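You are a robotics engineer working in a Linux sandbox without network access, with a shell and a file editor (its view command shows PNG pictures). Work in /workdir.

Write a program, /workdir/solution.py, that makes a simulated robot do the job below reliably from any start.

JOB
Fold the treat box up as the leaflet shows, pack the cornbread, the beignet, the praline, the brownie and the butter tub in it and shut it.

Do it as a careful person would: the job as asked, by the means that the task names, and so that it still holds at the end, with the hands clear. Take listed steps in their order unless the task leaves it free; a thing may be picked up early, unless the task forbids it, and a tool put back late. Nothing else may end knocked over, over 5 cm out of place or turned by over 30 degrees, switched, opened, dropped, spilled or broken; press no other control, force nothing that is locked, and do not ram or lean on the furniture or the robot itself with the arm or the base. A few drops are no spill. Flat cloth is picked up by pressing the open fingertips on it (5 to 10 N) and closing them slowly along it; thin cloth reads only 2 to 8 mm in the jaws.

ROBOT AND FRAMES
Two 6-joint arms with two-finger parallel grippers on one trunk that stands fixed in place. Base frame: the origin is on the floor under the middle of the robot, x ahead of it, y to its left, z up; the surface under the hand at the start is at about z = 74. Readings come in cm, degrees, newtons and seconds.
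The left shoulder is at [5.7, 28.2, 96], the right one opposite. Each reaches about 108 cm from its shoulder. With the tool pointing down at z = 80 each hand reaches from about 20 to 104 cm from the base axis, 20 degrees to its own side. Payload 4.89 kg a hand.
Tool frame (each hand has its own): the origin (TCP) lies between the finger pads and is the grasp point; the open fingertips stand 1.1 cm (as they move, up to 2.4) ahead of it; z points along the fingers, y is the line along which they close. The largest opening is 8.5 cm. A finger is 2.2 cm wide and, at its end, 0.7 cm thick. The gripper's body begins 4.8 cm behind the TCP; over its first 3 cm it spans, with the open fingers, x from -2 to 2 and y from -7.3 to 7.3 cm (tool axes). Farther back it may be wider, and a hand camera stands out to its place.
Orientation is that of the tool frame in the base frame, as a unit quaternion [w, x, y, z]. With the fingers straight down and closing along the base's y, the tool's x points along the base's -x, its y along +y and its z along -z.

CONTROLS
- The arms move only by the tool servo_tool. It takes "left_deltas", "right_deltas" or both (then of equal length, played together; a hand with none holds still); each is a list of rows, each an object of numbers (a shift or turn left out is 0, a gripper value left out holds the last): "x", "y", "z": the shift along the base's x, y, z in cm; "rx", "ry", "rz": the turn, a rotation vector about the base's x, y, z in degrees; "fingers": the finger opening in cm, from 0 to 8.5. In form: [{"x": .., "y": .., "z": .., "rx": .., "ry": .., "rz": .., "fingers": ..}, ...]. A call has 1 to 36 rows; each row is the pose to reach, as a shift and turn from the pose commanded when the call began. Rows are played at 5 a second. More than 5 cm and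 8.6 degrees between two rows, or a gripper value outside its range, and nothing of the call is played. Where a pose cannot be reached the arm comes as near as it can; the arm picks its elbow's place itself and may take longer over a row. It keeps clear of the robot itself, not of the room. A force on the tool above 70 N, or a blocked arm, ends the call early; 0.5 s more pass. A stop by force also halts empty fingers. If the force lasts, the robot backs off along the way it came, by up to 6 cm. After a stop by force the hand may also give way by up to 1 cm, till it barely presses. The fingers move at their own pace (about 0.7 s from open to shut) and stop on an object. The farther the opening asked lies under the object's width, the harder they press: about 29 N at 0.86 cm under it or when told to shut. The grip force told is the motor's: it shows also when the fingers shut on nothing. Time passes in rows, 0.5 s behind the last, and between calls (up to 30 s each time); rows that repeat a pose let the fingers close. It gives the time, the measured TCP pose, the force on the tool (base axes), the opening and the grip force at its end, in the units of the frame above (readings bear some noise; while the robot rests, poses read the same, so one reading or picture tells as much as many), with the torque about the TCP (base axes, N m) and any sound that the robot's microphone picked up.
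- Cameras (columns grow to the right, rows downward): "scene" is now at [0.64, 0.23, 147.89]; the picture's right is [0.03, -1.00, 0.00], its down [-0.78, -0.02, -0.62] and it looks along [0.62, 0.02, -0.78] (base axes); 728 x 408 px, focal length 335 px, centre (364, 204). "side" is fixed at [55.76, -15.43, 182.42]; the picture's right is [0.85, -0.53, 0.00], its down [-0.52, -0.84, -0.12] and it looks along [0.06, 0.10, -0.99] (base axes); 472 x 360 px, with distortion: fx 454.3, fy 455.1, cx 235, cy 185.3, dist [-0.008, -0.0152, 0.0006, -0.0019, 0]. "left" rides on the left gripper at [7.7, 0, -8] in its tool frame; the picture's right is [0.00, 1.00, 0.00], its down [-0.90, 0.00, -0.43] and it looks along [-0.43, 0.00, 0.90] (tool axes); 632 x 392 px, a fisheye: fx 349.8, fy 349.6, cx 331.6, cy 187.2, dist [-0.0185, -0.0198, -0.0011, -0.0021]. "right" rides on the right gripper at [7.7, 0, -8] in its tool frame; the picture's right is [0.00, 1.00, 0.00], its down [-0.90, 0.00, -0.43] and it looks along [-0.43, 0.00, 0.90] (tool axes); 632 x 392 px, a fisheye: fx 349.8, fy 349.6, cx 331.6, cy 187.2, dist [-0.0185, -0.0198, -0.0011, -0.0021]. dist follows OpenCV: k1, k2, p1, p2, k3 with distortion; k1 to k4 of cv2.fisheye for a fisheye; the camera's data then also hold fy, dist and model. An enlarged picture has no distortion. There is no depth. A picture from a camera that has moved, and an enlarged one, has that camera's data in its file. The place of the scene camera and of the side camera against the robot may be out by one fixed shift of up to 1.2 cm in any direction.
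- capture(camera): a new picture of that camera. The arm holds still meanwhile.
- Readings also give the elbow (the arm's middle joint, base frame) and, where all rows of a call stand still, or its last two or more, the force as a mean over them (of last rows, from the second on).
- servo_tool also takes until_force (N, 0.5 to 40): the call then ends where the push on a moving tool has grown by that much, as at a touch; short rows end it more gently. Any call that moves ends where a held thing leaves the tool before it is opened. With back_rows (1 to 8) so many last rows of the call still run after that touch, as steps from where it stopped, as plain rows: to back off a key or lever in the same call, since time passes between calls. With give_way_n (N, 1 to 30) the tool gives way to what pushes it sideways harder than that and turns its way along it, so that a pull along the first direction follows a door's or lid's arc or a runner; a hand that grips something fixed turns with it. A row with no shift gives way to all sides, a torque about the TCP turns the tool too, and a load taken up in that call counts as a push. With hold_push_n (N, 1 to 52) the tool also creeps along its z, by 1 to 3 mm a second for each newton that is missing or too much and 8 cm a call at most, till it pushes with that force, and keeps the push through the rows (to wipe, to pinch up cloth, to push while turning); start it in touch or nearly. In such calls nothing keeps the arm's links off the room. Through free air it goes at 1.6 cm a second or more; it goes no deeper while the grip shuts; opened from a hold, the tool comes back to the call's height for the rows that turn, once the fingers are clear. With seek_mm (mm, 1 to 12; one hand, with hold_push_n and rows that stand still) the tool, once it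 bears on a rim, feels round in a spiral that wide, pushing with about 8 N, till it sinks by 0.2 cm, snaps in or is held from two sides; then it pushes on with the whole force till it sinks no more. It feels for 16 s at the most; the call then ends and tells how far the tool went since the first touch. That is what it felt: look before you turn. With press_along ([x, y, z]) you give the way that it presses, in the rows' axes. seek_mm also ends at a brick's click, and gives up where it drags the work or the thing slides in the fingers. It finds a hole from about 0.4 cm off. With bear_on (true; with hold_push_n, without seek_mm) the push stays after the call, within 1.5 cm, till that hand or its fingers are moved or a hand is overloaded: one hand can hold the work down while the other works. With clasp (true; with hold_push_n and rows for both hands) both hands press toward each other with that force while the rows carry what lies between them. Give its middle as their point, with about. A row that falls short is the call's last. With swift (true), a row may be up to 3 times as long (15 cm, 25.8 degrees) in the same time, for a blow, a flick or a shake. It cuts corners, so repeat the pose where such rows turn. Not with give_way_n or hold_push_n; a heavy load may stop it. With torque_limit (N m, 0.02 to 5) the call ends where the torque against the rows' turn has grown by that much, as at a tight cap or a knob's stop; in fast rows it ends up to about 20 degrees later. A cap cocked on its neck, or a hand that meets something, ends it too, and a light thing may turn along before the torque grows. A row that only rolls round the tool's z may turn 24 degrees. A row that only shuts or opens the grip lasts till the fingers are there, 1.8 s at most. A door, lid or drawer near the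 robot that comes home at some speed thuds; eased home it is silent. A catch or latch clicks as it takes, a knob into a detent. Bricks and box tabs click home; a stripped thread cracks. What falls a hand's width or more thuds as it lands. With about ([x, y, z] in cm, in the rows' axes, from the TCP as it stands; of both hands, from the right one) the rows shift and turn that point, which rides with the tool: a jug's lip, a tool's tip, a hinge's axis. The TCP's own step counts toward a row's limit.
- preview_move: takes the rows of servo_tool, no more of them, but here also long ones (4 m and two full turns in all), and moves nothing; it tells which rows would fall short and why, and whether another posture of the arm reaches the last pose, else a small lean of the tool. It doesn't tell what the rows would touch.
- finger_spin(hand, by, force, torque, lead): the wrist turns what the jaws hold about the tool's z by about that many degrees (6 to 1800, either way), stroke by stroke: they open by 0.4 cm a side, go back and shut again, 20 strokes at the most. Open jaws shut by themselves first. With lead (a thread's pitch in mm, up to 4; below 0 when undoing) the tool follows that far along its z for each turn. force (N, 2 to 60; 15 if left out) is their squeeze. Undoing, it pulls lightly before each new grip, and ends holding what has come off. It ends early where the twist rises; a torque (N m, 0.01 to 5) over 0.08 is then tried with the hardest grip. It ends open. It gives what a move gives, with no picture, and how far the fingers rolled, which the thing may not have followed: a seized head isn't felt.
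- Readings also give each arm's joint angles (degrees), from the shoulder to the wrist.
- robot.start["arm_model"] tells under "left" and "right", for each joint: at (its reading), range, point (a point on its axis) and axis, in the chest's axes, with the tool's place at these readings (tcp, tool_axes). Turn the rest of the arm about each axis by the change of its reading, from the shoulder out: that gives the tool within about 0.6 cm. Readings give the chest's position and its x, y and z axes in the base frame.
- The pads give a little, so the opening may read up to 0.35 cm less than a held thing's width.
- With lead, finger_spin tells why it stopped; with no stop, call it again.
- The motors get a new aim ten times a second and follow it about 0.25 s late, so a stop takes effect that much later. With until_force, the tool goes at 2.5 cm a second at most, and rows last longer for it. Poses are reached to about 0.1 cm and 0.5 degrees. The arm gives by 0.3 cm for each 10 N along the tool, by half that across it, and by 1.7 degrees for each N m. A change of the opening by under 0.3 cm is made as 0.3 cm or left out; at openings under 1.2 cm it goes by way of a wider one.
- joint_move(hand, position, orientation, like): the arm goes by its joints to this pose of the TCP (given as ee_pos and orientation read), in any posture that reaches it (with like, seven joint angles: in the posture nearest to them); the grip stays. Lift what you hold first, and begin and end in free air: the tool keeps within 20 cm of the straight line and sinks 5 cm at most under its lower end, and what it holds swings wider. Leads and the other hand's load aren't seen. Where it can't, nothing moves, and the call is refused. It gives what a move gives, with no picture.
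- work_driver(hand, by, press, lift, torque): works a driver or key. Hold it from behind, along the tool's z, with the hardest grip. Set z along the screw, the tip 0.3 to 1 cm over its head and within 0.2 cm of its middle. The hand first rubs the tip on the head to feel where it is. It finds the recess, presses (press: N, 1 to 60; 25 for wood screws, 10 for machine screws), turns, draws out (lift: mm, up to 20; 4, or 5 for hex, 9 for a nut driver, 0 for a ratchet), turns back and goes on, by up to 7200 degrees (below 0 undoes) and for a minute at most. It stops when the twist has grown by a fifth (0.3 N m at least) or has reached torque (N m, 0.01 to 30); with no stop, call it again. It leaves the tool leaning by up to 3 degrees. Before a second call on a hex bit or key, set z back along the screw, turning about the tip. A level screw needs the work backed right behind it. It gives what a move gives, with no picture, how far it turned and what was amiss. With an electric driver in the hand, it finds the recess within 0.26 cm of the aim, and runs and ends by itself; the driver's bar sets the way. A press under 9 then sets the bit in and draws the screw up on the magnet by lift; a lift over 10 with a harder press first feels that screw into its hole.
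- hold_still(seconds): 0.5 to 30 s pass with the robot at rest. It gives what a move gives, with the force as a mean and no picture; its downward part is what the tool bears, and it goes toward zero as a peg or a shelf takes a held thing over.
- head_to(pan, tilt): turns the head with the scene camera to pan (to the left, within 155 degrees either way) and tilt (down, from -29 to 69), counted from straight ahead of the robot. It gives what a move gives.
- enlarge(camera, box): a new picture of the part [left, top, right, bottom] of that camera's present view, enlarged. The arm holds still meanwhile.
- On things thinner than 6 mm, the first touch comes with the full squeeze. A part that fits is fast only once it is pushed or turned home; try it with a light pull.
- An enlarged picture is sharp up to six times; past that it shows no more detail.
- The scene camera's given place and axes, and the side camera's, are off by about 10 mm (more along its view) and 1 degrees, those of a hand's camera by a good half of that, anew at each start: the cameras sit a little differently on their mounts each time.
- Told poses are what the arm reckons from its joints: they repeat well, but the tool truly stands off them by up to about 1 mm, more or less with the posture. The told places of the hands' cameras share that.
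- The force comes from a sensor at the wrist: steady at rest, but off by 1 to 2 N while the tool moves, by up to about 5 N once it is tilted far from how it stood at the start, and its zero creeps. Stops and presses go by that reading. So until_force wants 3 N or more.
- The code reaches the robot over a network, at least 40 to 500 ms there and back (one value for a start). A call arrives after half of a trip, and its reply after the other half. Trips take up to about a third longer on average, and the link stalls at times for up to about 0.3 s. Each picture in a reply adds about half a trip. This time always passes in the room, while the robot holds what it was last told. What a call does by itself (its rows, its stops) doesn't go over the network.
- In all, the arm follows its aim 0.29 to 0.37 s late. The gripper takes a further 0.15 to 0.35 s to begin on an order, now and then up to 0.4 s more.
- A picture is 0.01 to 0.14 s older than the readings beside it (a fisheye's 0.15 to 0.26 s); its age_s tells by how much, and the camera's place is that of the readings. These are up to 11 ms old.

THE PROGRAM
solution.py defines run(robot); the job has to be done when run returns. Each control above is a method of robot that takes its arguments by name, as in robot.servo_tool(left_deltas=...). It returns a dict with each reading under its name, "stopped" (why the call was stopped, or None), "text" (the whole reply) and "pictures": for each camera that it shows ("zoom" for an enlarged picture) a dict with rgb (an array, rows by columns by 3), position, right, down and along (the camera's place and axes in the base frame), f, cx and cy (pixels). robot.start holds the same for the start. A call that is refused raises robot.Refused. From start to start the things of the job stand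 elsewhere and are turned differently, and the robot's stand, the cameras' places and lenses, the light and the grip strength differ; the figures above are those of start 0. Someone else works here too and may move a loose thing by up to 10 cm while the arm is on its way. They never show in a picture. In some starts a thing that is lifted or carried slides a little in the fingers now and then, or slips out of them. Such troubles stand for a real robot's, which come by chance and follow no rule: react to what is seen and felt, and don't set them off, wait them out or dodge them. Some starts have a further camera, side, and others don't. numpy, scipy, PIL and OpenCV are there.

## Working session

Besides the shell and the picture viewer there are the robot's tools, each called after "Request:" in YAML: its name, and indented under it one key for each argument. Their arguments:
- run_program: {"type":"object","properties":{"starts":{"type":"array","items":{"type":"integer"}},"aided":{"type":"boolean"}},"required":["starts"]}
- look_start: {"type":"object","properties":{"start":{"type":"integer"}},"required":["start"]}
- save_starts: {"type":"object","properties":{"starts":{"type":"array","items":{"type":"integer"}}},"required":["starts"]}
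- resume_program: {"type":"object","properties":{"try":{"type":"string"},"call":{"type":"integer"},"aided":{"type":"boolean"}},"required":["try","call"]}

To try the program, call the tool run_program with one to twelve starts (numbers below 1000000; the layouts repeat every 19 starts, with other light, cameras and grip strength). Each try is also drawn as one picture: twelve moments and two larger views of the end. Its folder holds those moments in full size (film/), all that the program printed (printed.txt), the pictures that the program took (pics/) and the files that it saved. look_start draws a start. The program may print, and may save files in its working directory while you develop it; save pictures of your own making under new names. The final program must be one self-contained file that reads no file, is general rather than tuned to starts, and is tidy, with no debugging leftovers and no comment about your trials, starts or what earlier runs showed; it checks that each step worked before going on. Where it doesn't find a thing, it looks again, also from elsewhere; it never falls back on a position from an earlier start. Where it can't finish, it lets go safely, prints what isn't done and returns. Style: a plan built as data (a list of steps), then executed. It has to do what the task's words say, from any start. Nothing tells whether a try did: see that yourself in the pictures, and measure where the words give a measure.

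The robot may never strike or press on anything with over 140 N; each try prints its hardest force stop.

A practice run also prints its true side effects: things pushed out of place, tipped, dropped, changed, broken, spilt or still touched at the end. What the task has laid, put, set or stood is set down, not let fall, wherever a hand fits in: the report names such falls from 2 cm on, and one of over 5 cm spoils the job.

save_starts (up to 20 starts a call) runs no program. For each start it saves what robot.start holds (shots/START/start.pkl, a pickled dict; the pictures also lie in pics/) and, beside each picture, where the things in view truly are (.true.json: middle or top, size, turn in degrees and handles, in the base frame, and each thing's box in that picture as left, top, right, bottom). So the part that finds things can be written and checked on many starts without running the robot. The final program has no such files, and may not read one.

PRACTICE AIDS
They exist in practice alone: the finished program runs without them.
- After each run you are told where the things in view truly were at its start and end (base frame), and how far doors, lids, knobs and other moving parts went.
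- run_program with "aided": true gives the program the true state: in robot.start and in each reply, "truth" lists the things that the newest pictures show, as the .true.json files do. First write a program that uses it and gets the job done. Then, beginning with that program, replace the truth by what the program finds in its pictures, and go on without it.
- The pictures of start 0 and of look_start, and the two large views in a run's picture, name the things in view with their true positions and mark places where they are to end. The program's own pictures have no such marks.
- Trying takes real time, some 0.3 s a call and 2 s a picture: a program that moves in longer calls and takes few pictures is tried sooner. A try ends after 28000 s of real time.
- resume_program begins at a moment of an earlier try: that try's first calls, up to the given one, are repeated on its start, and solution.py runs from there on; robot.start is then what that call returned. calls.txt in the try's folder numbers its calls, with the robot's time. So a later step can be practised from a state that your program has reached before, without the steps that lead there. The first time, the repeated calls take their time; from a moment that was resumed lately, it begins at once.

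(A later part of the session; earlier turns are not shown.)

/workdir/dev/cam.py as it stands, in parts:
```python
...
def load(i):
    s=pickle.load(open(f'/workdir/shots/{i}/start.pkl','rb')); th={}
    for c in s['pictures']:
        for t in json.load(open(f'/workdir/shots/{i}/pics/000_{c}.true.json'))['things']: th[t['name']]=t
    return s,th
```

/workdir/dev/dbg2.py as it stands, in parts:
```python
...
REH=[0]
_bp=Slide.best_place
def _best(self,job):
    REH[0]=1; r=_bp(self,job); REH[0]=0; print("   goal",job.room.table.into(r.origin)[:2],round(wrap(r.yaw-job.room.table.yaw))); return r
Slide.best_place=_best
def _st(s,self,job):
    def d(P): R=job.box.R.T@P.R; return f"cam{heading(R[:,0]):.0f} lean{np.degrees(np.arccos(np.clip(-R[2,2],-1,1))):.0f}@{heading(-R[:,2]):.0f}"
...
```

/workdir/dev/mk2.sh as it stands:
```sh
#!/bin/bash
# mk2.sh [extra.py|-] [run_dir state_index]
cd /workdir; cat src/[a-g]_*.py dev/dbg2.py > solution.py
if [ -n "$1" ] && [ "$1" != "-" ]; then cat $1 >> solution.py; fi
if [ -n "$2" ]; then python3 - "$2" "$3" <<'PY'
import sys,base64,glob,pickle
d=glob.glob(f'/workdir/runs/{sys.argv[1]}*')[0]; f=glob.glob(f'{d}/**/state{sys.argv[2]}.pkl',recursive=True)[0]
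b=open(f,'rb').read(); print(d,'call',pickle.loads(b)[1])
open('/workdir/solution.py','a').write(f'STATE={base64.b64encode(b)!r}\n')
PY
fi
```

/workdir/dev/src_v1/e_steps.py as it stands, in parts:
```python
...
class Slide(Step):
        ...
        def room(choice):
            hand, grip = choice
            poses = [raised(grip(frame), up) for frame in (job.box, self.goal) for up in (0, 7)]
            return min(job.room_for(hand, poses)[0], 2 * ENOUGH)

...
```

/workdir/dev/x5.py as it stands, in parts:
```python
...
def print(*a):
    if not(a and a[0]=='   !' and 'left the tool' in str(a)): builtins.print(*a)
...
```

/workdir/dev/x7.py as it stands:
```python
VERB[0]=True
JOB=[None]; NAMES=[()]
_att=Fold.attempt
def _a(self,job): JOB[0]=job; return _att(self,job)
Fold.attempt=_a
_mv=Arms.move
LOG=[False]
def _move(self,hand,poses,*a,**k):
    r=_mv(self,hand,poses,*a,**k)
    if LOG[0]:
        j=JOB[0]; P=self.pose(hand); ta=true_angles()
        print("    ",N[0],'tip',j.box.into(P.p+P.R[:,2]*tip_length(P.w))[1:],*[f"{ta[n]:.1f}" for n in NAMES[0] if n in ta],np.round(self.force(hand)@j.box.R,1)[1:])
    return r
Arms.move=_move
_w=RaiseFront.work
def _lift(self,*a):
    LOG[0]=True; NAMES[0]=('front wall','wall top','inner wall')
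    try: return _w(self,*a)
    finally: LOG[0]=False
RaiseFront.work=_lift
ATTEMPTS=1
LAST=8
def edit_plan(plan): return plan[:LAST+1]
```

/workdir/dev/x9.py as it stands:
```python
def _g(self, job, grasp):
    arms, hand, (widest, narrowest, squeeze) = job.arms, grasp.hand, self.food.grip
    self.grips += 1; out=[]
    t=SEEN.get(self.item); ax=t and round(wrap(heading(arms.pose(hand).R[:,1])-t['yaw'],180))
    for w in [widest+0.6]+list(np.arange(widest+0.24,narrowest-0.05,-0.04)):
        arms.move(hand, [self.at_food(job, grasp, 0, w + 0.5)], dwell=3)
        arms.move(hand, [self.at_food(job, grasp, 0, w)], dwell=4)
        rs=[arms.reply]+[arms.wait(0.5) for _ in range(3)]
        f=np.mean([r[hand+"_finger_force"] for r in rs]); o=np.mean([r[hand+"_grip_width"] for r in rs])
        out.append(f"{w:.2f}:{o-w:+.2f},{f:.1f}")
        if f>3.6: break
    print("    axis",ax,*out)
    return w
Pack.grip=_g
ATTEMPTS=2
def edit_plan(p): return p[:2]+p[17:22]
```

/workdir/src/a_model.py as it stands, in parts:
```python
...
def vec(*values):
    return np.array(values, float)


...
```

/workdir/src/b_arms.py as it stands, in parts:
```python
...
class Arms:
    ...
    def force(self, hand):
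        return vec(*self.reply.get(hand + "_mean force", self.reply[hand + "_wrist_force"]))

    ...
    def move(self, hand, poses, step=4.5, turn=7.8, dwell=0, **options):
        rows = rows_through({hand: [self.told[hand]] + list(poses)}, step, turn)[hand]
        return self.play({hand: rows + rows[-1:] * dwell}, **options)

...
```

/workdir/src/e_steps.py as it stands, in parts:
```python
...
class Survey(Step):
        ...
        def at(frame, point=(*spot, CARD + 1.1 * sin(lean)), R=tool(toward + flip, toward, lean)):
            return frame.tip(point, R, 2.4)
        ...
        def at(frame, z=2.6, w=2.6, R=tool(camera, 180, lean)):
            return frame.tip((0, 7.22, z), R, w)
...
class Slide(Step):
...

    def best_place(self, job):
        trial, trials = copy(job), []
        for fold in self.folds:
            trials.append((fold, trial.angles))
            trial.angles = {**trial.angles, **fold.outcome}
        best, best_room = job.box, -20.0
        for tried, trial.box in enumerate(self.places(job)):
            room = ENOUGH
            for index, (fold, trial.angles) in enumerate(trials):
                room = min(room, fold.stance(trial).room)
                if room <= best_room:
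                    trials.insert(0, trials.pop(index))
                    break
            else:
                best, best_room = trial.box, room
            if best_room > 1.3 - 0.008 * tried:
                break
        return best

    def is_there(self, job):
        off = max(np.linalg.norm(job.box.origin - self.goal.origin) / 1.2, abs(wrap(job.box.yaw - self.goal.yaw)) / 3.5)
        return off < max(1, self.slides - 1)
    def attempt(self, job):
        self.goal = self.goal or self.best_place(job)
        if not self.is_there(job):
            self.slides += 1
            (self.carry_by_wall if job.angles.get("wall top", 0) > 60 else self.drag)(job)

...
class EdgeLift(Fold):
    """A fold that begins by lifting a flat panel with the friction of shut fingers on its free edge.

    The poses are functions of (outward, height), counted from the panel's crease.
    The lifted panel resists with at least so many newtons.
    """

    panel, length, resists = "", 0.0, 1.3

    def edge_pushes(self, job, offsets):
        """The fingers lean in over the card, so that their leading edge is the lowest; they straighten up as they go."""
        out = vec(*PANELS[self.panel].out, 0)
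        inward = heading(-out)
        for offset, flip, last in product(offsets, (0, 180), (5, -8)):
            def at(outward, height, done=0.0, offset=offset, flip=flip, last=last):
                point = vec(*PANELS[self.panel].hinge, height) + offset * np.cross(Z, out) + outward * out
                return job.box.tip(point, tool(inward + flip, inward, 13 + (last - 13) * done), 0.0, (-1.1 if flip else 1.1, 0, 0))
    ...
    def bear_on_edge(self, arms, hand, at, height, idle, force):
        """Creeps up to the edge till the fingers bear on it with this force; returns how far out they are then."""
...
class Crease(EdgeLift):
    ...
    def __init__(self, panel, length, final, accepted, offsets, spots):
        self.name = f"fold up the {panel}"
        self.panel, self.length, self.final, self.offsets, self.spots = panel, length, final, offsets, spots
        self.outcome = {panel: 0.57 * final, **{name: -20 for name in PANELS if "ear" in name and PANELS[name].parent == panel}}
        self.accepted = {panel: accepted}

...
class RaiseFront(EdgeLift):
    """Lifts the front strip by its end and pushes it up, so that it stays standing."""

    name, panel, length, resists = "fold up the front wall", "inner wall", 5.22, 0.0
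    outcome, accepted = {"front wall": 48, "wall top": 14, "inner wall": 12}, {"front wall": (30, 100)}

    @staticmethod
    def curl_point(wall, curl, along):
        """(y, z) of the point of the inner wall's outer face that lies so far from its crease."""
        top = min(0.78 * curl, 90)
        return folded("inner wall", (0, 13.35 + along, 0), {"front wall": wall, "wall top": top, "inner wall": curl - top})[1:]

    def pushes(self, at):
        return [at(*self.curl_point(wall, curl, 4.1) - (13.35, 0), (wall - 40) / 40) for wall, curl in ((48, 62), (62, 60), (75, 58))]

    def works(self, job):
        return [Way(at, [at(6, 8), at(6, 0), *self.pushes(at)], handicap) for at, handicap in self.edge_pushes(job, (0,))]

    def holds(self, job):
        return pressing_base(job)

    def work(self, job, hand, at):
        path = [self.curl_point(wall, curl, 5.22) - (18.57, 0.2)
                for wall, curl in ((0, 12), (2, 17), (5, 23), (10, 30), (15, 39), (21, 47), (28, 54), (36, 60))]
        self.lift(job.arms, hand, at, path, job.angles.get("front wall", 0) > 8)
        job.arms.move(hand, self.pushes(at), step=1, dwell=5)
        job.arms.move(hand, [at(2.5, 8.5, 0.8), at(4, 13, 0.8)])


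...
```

Request:
resume_program:
  try: "075_start64"
  call: 179
  aided: true

```text
start 64: the program ran to its end; ended at 473 s after 27 calls; force stops 0; side effects: none; picture: runs/079_start64/film.png
truly, at the start (base frame, cm): treat box middle [46.2, -25.0, 74.1], turned 163.0 degrees; cornbread middle [31.4, 21.5, 75.9], turned -84.0 degrees; treat box inside top [46.1, -25.1, 74.2], turned 163.0 degrees; beignet middle [32.0, 5.5, 76.0], turned -85.0 degrees; praline middle [39.8, 17.8, 75.7], turned -68.0 degrees; brownie middle [31.7, 13.5, 75.8], turned -94.0 degrees; butter tub middle [40.1, 9.8, 75.9], turned -88.0 degrees; box leaflet middle [56.9, 15.5, 87.3], turned -90.0 degrees; treat box left front ear middle [60.0, -18.7, 74.1], turned to -0.0 degrees (shut 90.0, open 0.0); treat box left side middle [56.9, -28.4, 74.1], turned to -0.0 degrees (shut 90.0, open 0.0); teal cutting board middle [35.7, 13.6, 74.4], turned -88.0 degrees; treat box front wall middle [49.2, -15.3, 74.1], turned to -0.0 degrees (shut 90.0, open 0.0); treat box wall top middle [50.1, -12.5, 74.1], turned to -0.0 degrees (shut 90.0, open 0.0); treat box left back ear middle [53.9, -38.1, 74.1], turned to 0.0 degrees (shut 90.0, open 0.0); treat box inner wall middle [51.0, -9.8, 74.1], turned to -0.0 degrees (shut 90.0, open 0.0); door lever middle [72.2, 61.1, 102.1], turned to -0.0 degrees (shut 0.0, open 40.0)
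truly, at the end (base frame, cm): treat box middle [41.7, -26.9, 74.1], turned -172.0 degrees; cornbread middle [31.4, 21.5, 75.9], turned -84.0 degrees; treat box inside top [41.7, -27.0, 74.2], turned -172.0 degrees; beignet middle [32.0, 5.5, 76.0], turned -85.0 degrees; praline middle [39.8, 17.8, 75.7], turned -68.0 degrees; brownie middle [31.7, 13.5, 75.8], turned -94.0 degrees; butter tub middle [40.1, 9.8, 75.9], turned -88.0 degrees; treat box left front ear middle [46.3, -18.9, 76.8], turned to 90.5 degrees (shut 90.0, open 0.0); treat box right front ear middle [35.1, -20.6, 76.8], turned to 90.4 degrees (shut 90.0, open 0.0); treat box left side middle [50.2, -25.6, 76.8], turned to 90.4 degrees (shut 90.0, open 0.0); treat box right back ear middle [37.1, -34.8, 76.8], turned to 91.0 degrees (shut 90.0, open 0.0); treat box left back ear middle [48.4, -33.2, 76.8], turned to 90.0 degrees (shut 90.0, open 0.0); treat box front wall middle [40.2, -16.8, 74.1], turned to 0.0 degrees (shut 90.0, open 0.0); treat box right side middle [33.2, -28.1, 76.8], turned to 90.0 degrees (shut 90.0, open 0.0); treat box back wall middle [43.2, -36.9, 74.1], turned to 0.0 degrees (shut 90.0, open 0.0); treat box wall top middle [39.8, -13.9, 74.1], turned to 4.9 degrees (shut 90.0, open 0.0)
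truly, parts that move: treat box left front ear turns from 90 (shut) to 0 (open) degrees: -0 at the start, -63.1 to 155.1 on the way, 90.5 at the end; treat box left side turns from 90 (shut) to 0 (open) degrees: -0 at the start, -0 to 158.7 on the way, 90.4 at the end; treat box front wall turns from 90 (shut) to 0 (open) degrees: -0 at the start, -0.1 to 0.1 on the way, 0 at the end; treat box wall top turns from 90 (shut) to 0 (open) degrees: -0 at the start, -0 to 14.2 on the way, 4.9 at the end; treat box left back ear turns from 90 (shut) to 0 (open) degrees: 0 at the start, -63.1 to 152.7 on the way, 90 at the end; treat box inner wall turns from 90 (shut) to 0 (open) degrees: -0 at the start, -0 to 14.3 on the way, 2.9 at the end; door lever turns from 0 (shut) to 40 (open) degrees: -0 at the start, -0 to -0 on the way, -0 at the end; treat box left lid wing turns from 90 (shut) to 0 (open) degrees: 0 at the start, 0 to 0.2 on the way, 0.2 at the end
8 fold up the front wall #179 t421
   stance 2.0 left cam90 lean13@-90 hold [-0. -2.] cam-90 lean25@-90
     186 tip [20.41  0.91] 0.0 1.0 -0.0 [ 0.2 -0.2]
     187 tip [20.39  0.33] 0.0 1.0 -0.0 [ 0.6 -0.4]
     188 tip [20.41  0.25] 0.0 1.0 -0.0 [ 0.5 -0.4]
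     189 tip [20.41  0.21] 0.0 1.0 -0.0 [1.5 3.6]
     190 tip [19.7  0.2] 0.0 1.0 -0.0 [1.7 2. ]
     191 tip [19.67  0.2 ] 0.0 1.0 -0.0 [8.8 4.8]
     192 tip [18.91  2.7 ] -0.0 14.2 14.3 [8.1 1.2]
     193 tip [20.31  0.38] 0.0 0.1 0.2 [ 0.2 -0.2]
     194 tip [19.7   0.35] 0.0 0.1 0.2 [ 0.5 -0.2]
     195 tip [19.55  0.35] -0.0 -0.0 0.0 [ 3.2 -0.3]
     196 tip [19.52  0.35] -0.0 -0.0 0.0 [8. 2.]
     197 tip [12.11  8.65] -0.0 4.9 0.0 [ 0.8 -0.5]
     198 tip [7.06 8.73] -0.0 4.9 0.0 [ 1.3 -0.3]
     199 tip [18.58 12.97] -0.0 4.9 2.9 [ 1.4 -0.9]
   saw [-0.14  0.09]+0.2 m0.97/762 fw3/0 wt0/5 iw3
GAVE UP
```

```bash
cd /workdir; cp dev/x7.py dev/x9.py; cat >> dev/x9.py <<'E'
def pry(self, arms, hand, at, height, idle, force):
    length, edge = self.length, self.bear_on_edge(arms, hand, at, height, idle, force)
    def lifted(rise, off=0.0): return at(edge - 0.06 + off - length + np.sqrt(length ** 2 - rise ** 2), height + rise)
    rises = vec(0.05, 0.1, 0.17, 0.27, 0.4, 0.58, 0.79, 1) * 2.63
    arms.move(hand, [lifted(r) for r in rises], dwell=2)
    arms.move(hand, [lifted(r) for r in (3.0,3.3)], dwell=2)
    held = np.linalg.norm(arms.force(hand) - idle) > 1.3
    arms.move(hand, [lifted(r,0.2) for r in (2.9,2.4,2.0,1.6)], dwell=2)
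    arms.move(hand, [at(length + 0.6, up) for up in (1.4, 0.9, height + 0.2)])
    return held
EdgeLift.pry=pry
E
dev/mk2.sh dev/x9.py 075_start64 8
```

```text
/workdir/runs/075_start64 call 179
```

Request:
resume_program:
  try: "075_start64"
  call: 179
  aided: true

```text
start 64: the program ran to its end; ended at 475 s after 28 calls; force stops 0; side effects: none; picture: runs/080_start64/film.png
truly, at the start (base frame, cm): treat box middle [46.2, -25.0, 74.1], turned 163.0 degrees; cornbread middle [31.4, 21.5, 75.9], turned -84.0 degrees; treat box inside top [46.1, -25.1, 74.2], turned 163.0 degrees; beignet middle [32.0, 5.5, 76.0], turned -85.0 degrees; praline middle [39.8, 17.8, 75.7], turned -68.0 degrees; brownie middle [31.7, 13.5, 75.8], turned -94.0 degrees; butter tub middle [40.1, 9.8, 75.9], turned -88.0 degrees; box leaflet middle [56.9, 15.5, 87.3], turned -90.0 degrees; treat box left front ear middle [60.0, -18.7, 74.1], turned to -0.0 degrees (shut 90.0, open 0.0); treat box left side middle [56.9, -28.4, 74.1], turned to -0.0 degrees (shut 90.0, open 0.0); teal cutting board middle [35.7, 13.6, 74.4], turned -88.0 degrees; treat box front wall middle [49.2, -15.3, 74.1], turned to -0.0 degrees (shut 90.0, open 0.0); treat box wall top middle [50.1, -12.5, 74.1], turned to -0.0 degrees (shut 90.0, open 0.0); treat box left back ear middle [53.9, -38.1, 74.1], turned to 0.0 degrees (shut 90.0, open 0.0); treat box inner wall middle [51.0, -9.8, 74.1], turned to -0.0 degrees (shut 90.0, open 0.0); door lever middle [72.2, 61.1, 102.1], turned to -0.0 degrees (shut 0.0, open 40.0)
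truly, at the end (base frame, cm): treat box middle [41.7, -26.8, 74.1], turned -172.0 degrees; cornbread middle [31.4, 21.5, 75.9], turned -84.0 degrees; treat box inside top [41.7, -27.0, 74.2], turned -172.0 degrees; beignet middle [32.0, 5.5, 76.0], turned -85.0 degrees; praline middle [39.8, 17.8, 75.7], turned -68.0 degrees; brownie middle [31.7, 13.5, 75.8], turned -94.0 degrees; butter tub middle [40.1, 9.8, 75.9], turned -88.0 degrees; treat box inner wall middle [39.8, -13.9, 80.3], turned to 11.0 degrees (shut 90.0, open 0.0); treat box wall top middle [40.0, -15.2, 77.8], turned to 12.7 degrees (shut 90.0, open 0.0); treat box left front ear middle [46.2, -18.9, 76.8], turned to 90.5 degrees (shut 90.0, open 0.0); treat box front wall middle [40.3, -17.4, 75.8], turned to 39.9 degrees (shut 90.0, open 0.0); treat box right front ear middle [35.0, -20.6, 76.8], turned to 90.4 degrees (shut 90.0, open 0.0); treat box left side middle [50.2, -25.6, 76.8], turned to 90.4 degrees (shut 90.0, open 0.0); treat box right back ear middle [37.1, -34.8, 76.8], turned to 91.0 degrees (shut 90.0, open 0.0); treat box left back ear middle [48.4, -33.1, 76.8], turned to 90.0 degrees (shut 90.0, open 0.0); treat box right side middle [33.2, -28.1, 76.8], turned to 90.0 degrees (shut 90.0, open 0.0)
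truly, parts that move: treat box left front ear turns from 90 (shut) to 0 (open) degrees: -0 at the start, -0 to 90.6 on the way, 90.5 at the end; treat box left side turns from 90 (shut) to 0 (open) degrees: -0 at the start, -0 to 90.4 on the way, 90.4 at the end; treat box front wall turns from 90 (shut) to 0 (open) degrees: -0 at the start, -0.1 to 81.9 on the way, 39.9 at the end; treat box wall top turns from 90 (shut) to 0 (open) degrees: -0 at the start, -0 to 30 on the way, 12.7 at the end; treat box left back ear turns from 90 (shut) to 0 (open) degrees: 0 at the start, 0 to 90.1 on the way, 90 at the end; treat box inner wall turns from 90 (shut) to 0 (open) degrees: -0 at the start, -0 to 26.7 on the way, 11 at the end; door lever turns from 0 (shut) to 40 (open) degrees: -0 at the start, -0 to -0 on the way, -0 at the end; treat box right front ear turns from 90 (shut) to 0 (open) degrees: 90.4 at the start, 90.4 to 90.4 on the way, 90.4 at the end
8 fold up the front wall #179 t421
   stance 2.0 left cam90 lean13@-90 hold [-0. -2.] cam-90 lean25@-90
     186 tip [20.37  0.88] 0.0 1.0 -0.0 [ 0.2 -0.2]
     187 tip [20.35  0.33] 0.0 1.0 -0.0 [ 0.6 -0.2]
     188 tip [20.36  0.2 ] 0.0 1.0 -0.0 [0.7 0.5]
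     189 tip [20.36  0.19] 0.0 1.0 -0.0 [1.7 5. ]
     190 tip [19.7  0.2] 0.0 1.0 -0.0 [3.8 2.5]
     191 tip [19.65  0.21] 0.0 1.0 -0.0 [9.1 4.7]
     192 tip [18.89  2.75] -0.0 14.3 14.5 [8.3 1.4]
     193 tip [18.42  3.49] -0.1 15.0 23.5 [8.4 2.9]
     194 tip [19.33  1.76] 0.7 4.4 12.2 [ 1.6 -0.4]
     195 tip [20.24  0.39] 0.6 0.8 8.1 [0.7 0. ]
     196 tip [19.65  0.36] 0.5 0.8 8.1 [1.1 0.1]
     197 tip [19.63  0.35] -0.0 1.0 8.9 [7.7 1.4]
     198 tip [12.33  8.66] 40.0 30.0 26.7 [1.8 0.6]
     199 tip [6.97 8.77] 81.9 23.8 20.0 [1.9 0.6]
     200 tip [18.5  12.93] 40.0 23.8 11.0 [ 1.5 -0.7]
   saw [-0.2 -0. ]+0.4 m0.99/895 fw40/40 wt14/13 iw10/11
ALL DONE t472
```

```bash
cd /workdir; python3 - <<'E'
p='src/e_steps.py'; s=open(p).read()
old=s[s.index("        rises = vec(0.05, 0.1"):s.index("        return held")]
new='''
        def lifted(share, outward):
            rise = share * self.rise
            return at(edge + outward - length + np.sqrt(length ** 2 - rise ** 2), height + rise)

        arms.move(hand, [lifted(share, -0.06) for share in (0.04, 0.08, 0.14, 0.22, 0.32, 0.46, 0.62, 0.8, 0.9, 1)], dwell=2)
        held = np.linalg.norm(arms.force(hand) - idle) > 1.3
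        back = [lifted(share, 0.14) for share in (0.88, 0.73, 0.6, 0.48, 0.48)]
        arms.move(hand, back + [at(length + 0.6, up) for up in (0.45 * self.rise, 0.9, height + 0.2)])
'''
s=s.replace(old,new)
s=s.replace('''    The lifted panel resists with at least so many newtons.
    """

    panel, length, resists = "", 0.0, 1.3
''','''    The edge has to rise so high for the panel to stay ajar, and the lifted panel resists with so many newtons.
    """

    panel, length, rise, resists = "", 0.0, 0.0, 1.3
''')
s=s.replace('''        self.outcome = {panel: 0.57 * final,''','''        self.rise = 1.15 * np.sqrt(length)
        self.outcome = {panel: 0.57 * final,''')
s=s.replace('''name, panel, length, resists = "fold up the front wall", "inner wall", 5.22, 0.0''','''name, panel, length, rise, resists = "fold up the front wall", "inner wall", 5.22, 3.35, 0.0''')
open(p,'w').write(s)
E
python3 - <<'E'
import pickle,numpy as np
L=pickle.load(open('/workdir/dev/layouts.pkl','rb'))
np.set_printoptions(precision=1,suppress=True)
for i in range(19):
    l=L[i]; print(i,*[(k,np.array(l[k][0])[:2],round(l[k][1])) for k in ('table','box','board')])
E
echo 'VERB[0]=True' > /tmp/v.py; dev/mk2.sh /tmp/v.py; export OMP_NUM_THREADS=1; time python3 dev/fake2.py "[2,10,0,7]"
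```

```text
0 ('table', array([35.3,  6.3]), 45) ('box', array([ 77.2, -12.7]), 13) ('board', array([47.3, 10.5]), 44)
1 ('table', array([19.7, 21.5]), 0) ('box', array([ 37.8, -20. ]), 28) ('board', array([31.1, 11.9]), 4)
2 ('table', array([19.9, 10.5]), 0) ('box', array([ 31.5, -30.3]), 3) ('board', array([30.9,  5.6]), 2)
3 ('table', array([19.9, 20.5]), 0) ('box', array([ 39.3, -21.7]), -5) ('board', array([31.3, 17.2]), -4)
4 ('table', array([24.6, 14. ]), 0) ('box', array([ 46.2, -26.1]), -11) ('board', array([34.9, 11.3]), 0)
5 ('table', array([49.9, 20.5]), 0) ('box', array([ 68.9, -23.1]), -2) ('board', array([61. , 13.4]), 0)
6 ('table', array([24.6, 15.8]), 0) ('box', array([ 37.9, -25.4]), 18) ('board', array([36.4, 13.3]), 2)
7 ('table', array([24.9, 15.5]), 0) ('box', array([ 46.2, -25. ]), -17) ('board', array([35.7, 13.6]), 2)
8 ('table', array([19.9, 25.5]), 0) ('box', array([ 35.7, -15.6]), 15) ('board', array([31.1, 24.9]), -177)
9 ('table', array([24.6, 26. ]), 0) ('box', array([ 50.1, -17.3]), -15) ('board', array([36.6, 24.4]), -1)
10 ('table', array([19.9, 15.5]), 0) ('box', array([ 38. , -29.3]), -22) ('board', array([30.6,  7.5]), -2)
11 ('table', array([19.7, 19.4]), 0) ('box', array([ 40. , -21.5]), 11) ('board', array([30.9, 11.8]), 1)
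12 ('table', array([19.7, 21.5]), 0) ('box', array([ 38.8, -23.6]), -4) ('board', array([30.6, 13.8]), 2)
13 ('table', array([24.7, 16.4]), 0) ('box', array([ 42.9, -24.2]), -8) ('board', array([36.1, 19.7]), 0)
14 ('table', array([24.9, 25.5]), 0) ('box', array([ 40.4, -17.8]), -29) ('board', array([36.5, 17.7]), -2)
15 ('table', array([19.9, 20.5]), 0) ('box', array([ 40.6, -24. ]), 27) ('board', array([32.3, 14.5]), 0)
16 ('table', array([19.9, 20.5]), 0) ('box', array([ 42.3, -21.7]), -23) ('board', array([30.5, 13.8]), 3)
17 ('table', array([24.7, 24.5]), 0) ('box', array([ 41.5, -21.8]), -5) ('board', array([36.3, 22.7]), 1)
18 ('table', array([19.7, 21.8]), 0) ('box', array([ 40.1, -22.9]), -26) ('board', array([31.1, 12.3]), 2)
L2 cpu93 calls411 1:goal [ 20. -42.19] 10 | 2:stance -0.5 right cam180 lean13@-180 hold [-2. 4.] cam60 lean25@60 | 2:goal [ 17. -41.27] 0 | 3:stance 0.6 left cam-0 lean13@-0 hold [ 2. -4.] cam180 lean25@-0 | 4:stance -2.3 left cam80 lean6@-0 hold [ 4. -16.] cam-150 lean38@30 | 4:goal [ 23. -41.27] 0 | 5:stance 0.7 right cam-80 lean6@-180 hold [ 0. 11.] cam90 lean12@90 | 7:stance -2.5 left cam80 lean0@-180 hold [-4. 0.] cam180 lean12@180 | 7:goal [ 17. -41.27] 0 | 11:goal [ 12.5 -33.37] 30 | 12:stance 0.7 left cam-180 lean13@-180 hold [ -2. -23.] cam-120 lean25@-120 | 21:hover ? left score0.9 turn315 lean0 open6.3 | 22:ALL DONE t995
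L10 cpu88 calls381 1:goal [ 20. -49.02] 10 | 2:stance 0.3 left cam180 lean13@-180 hold [-2. -4.] cam-90 lean25@-90 | 4:stance 0.6 right cam80 lean6@0 hold [-0. 3.] cam90 lean25@90 | 11:goal [ 12.5 -35.2] 30 | 12:stance 0.7 left cam-180 lean13@-180 hold [ -2. -23.] cam-120 lean25@-120 | 19:hover ? right score0.9 turn270 lean0 open6.1 | 21:hover ? left score0.9 turn135 lean0 open6.3 | 22:ALL DONE t905
L0 cpu42 calls388 1:goal [ 11. -41.27] 0 | 11:goal [ 12.5 -33.85] -40 | 12:stance 0.7 right cam180 lean13@-180 hold [ -2. -17.] cam90 lean25@90 | 15:stance 0.2 right cam180 lean26@-90 hold [-0. 8.] cam90 lean25@90 | 15:goal [ 17. -31.44] -10 | 21:hover ? left score0.9 turn90 lean0 open6.3 | 22:ALL DONE t915
L7 cpu31 calls381 1:goal [ 17. -41.27] 0 | 11:goal [ 20. -31.44] -10 | 12:stance 0.9 right cam-180 lean13@-180 hold [ -2. -17.] cam90 lean25@90 | 13:stance 0.9 left cam180 lean13@-0 hold [ 2. -17.] cam180 lean25@-0 | 21:hover ? right score0.9 turn105 lean0 open6.3 | 22:ALL DONE t887
real	2m10.429s
user	4m5.273s
sys	0m6.489s
```

```bash
cd /workdir; python3 - <<'E'
p='src/e_steps.py'; s=open(p).read()
s=s.replace('''    def best_place(self, job):
        trial, trials = copy(job), []
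        for fold in self.folds:
''','''    def best_place(self, job, folds):
        """The place with the most room for these folds, or for the first ones where no place serves them all."""
        trial, trials = copy(job), []
        for fold in folds:
''')
s=s.replace('''                break
        return best

''','''                break
        return best if best_room > 0.2 or len(folds) == 1 else self.best_place(job, folds[:len(folds) // 2])

''')
s=s.replace("self.goal or self.best_place(job)","self.goal or self.best_place(job, self.folds)")
open(p,'w').write(s)
p='dev/dbg2.py'; s=open(p).read()
s=s.replace('''def _best(self,job):
    REH[0]=1; r=_bp(self,job); REH[0]=0; print(''','''def _best(self,job,folds):
    REH[0]+=1; r=_bp(self,job,folds); REH[0]-=1
    if not REH[0]: print(''').replace('''job.room.table.yaw))); return r
Slide''','''job.room.table.yaw)))
    return r
Slide''')
open(p,'w').write(s)
E
dev/mk2.sh /tmp/v.py; export OMP_NUM_THREADS=1; time python3 dev/fake2.py "[2,10]"; dev/mk2.sh -
```

```text
L2 cpu130 calls391 1:goal [ 20. -47.19] 10 | 2:stance 0.3 left cam180 lean13@-180 hold [-2. -4.] cam-90 lean25@-90 | 3:stance 0.7 left cam-0 lean13@0 hold [ 2. -4.] cam180 lean25@0 | 4:stance 0.5 right cam80 lean6@0 hold [-0. 3.] cam90 lean25@90 | 6:stance -1.2 left cam-80 lean6@-0 hold [ 0. -11.] cam150 lean38@-30 | 6:goal [ 17. -42.19] -10 | 7:stance 0.6 left cam80 lean0@-180 hold [ -0. -11.] cam90 lean38@-90 | 11:goal [ 12.5 -33.37] 30 | 12:stance 0.7 left cam-180 lean13@-180 hold [ -2. -23.] cam-120 lean25@-120 | 21:hover ? left score0.9 turn315 lean0 open6.3 | 22:ALL DONE t944
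L10 cpu89 calls381 1:goal [ 20. -49.02] 10 | 2:stance 0.3 left cam180 lean13@-180 hold [-2. -4.] cam-90 lean25@-90 | 4:stance 0.6 right cam80 lean6@0 hold [-0. 3.] cam90 lean25@90 | 11:goal [ 12.5 -35.2] 30 | 12:stance 0.7 left cam-180 lean13@-180 hold [ -2. -23.] cam-120 lean25@-120 | 19:hover ? right score0.9 turn270 lean0 open6.1 | 21:hover ? left score0.9 turn135 lean0 open6.3 | 22:ALL DONE t905
real	2m10.434s
user	3m29.743s
sys	0m8.510s
```

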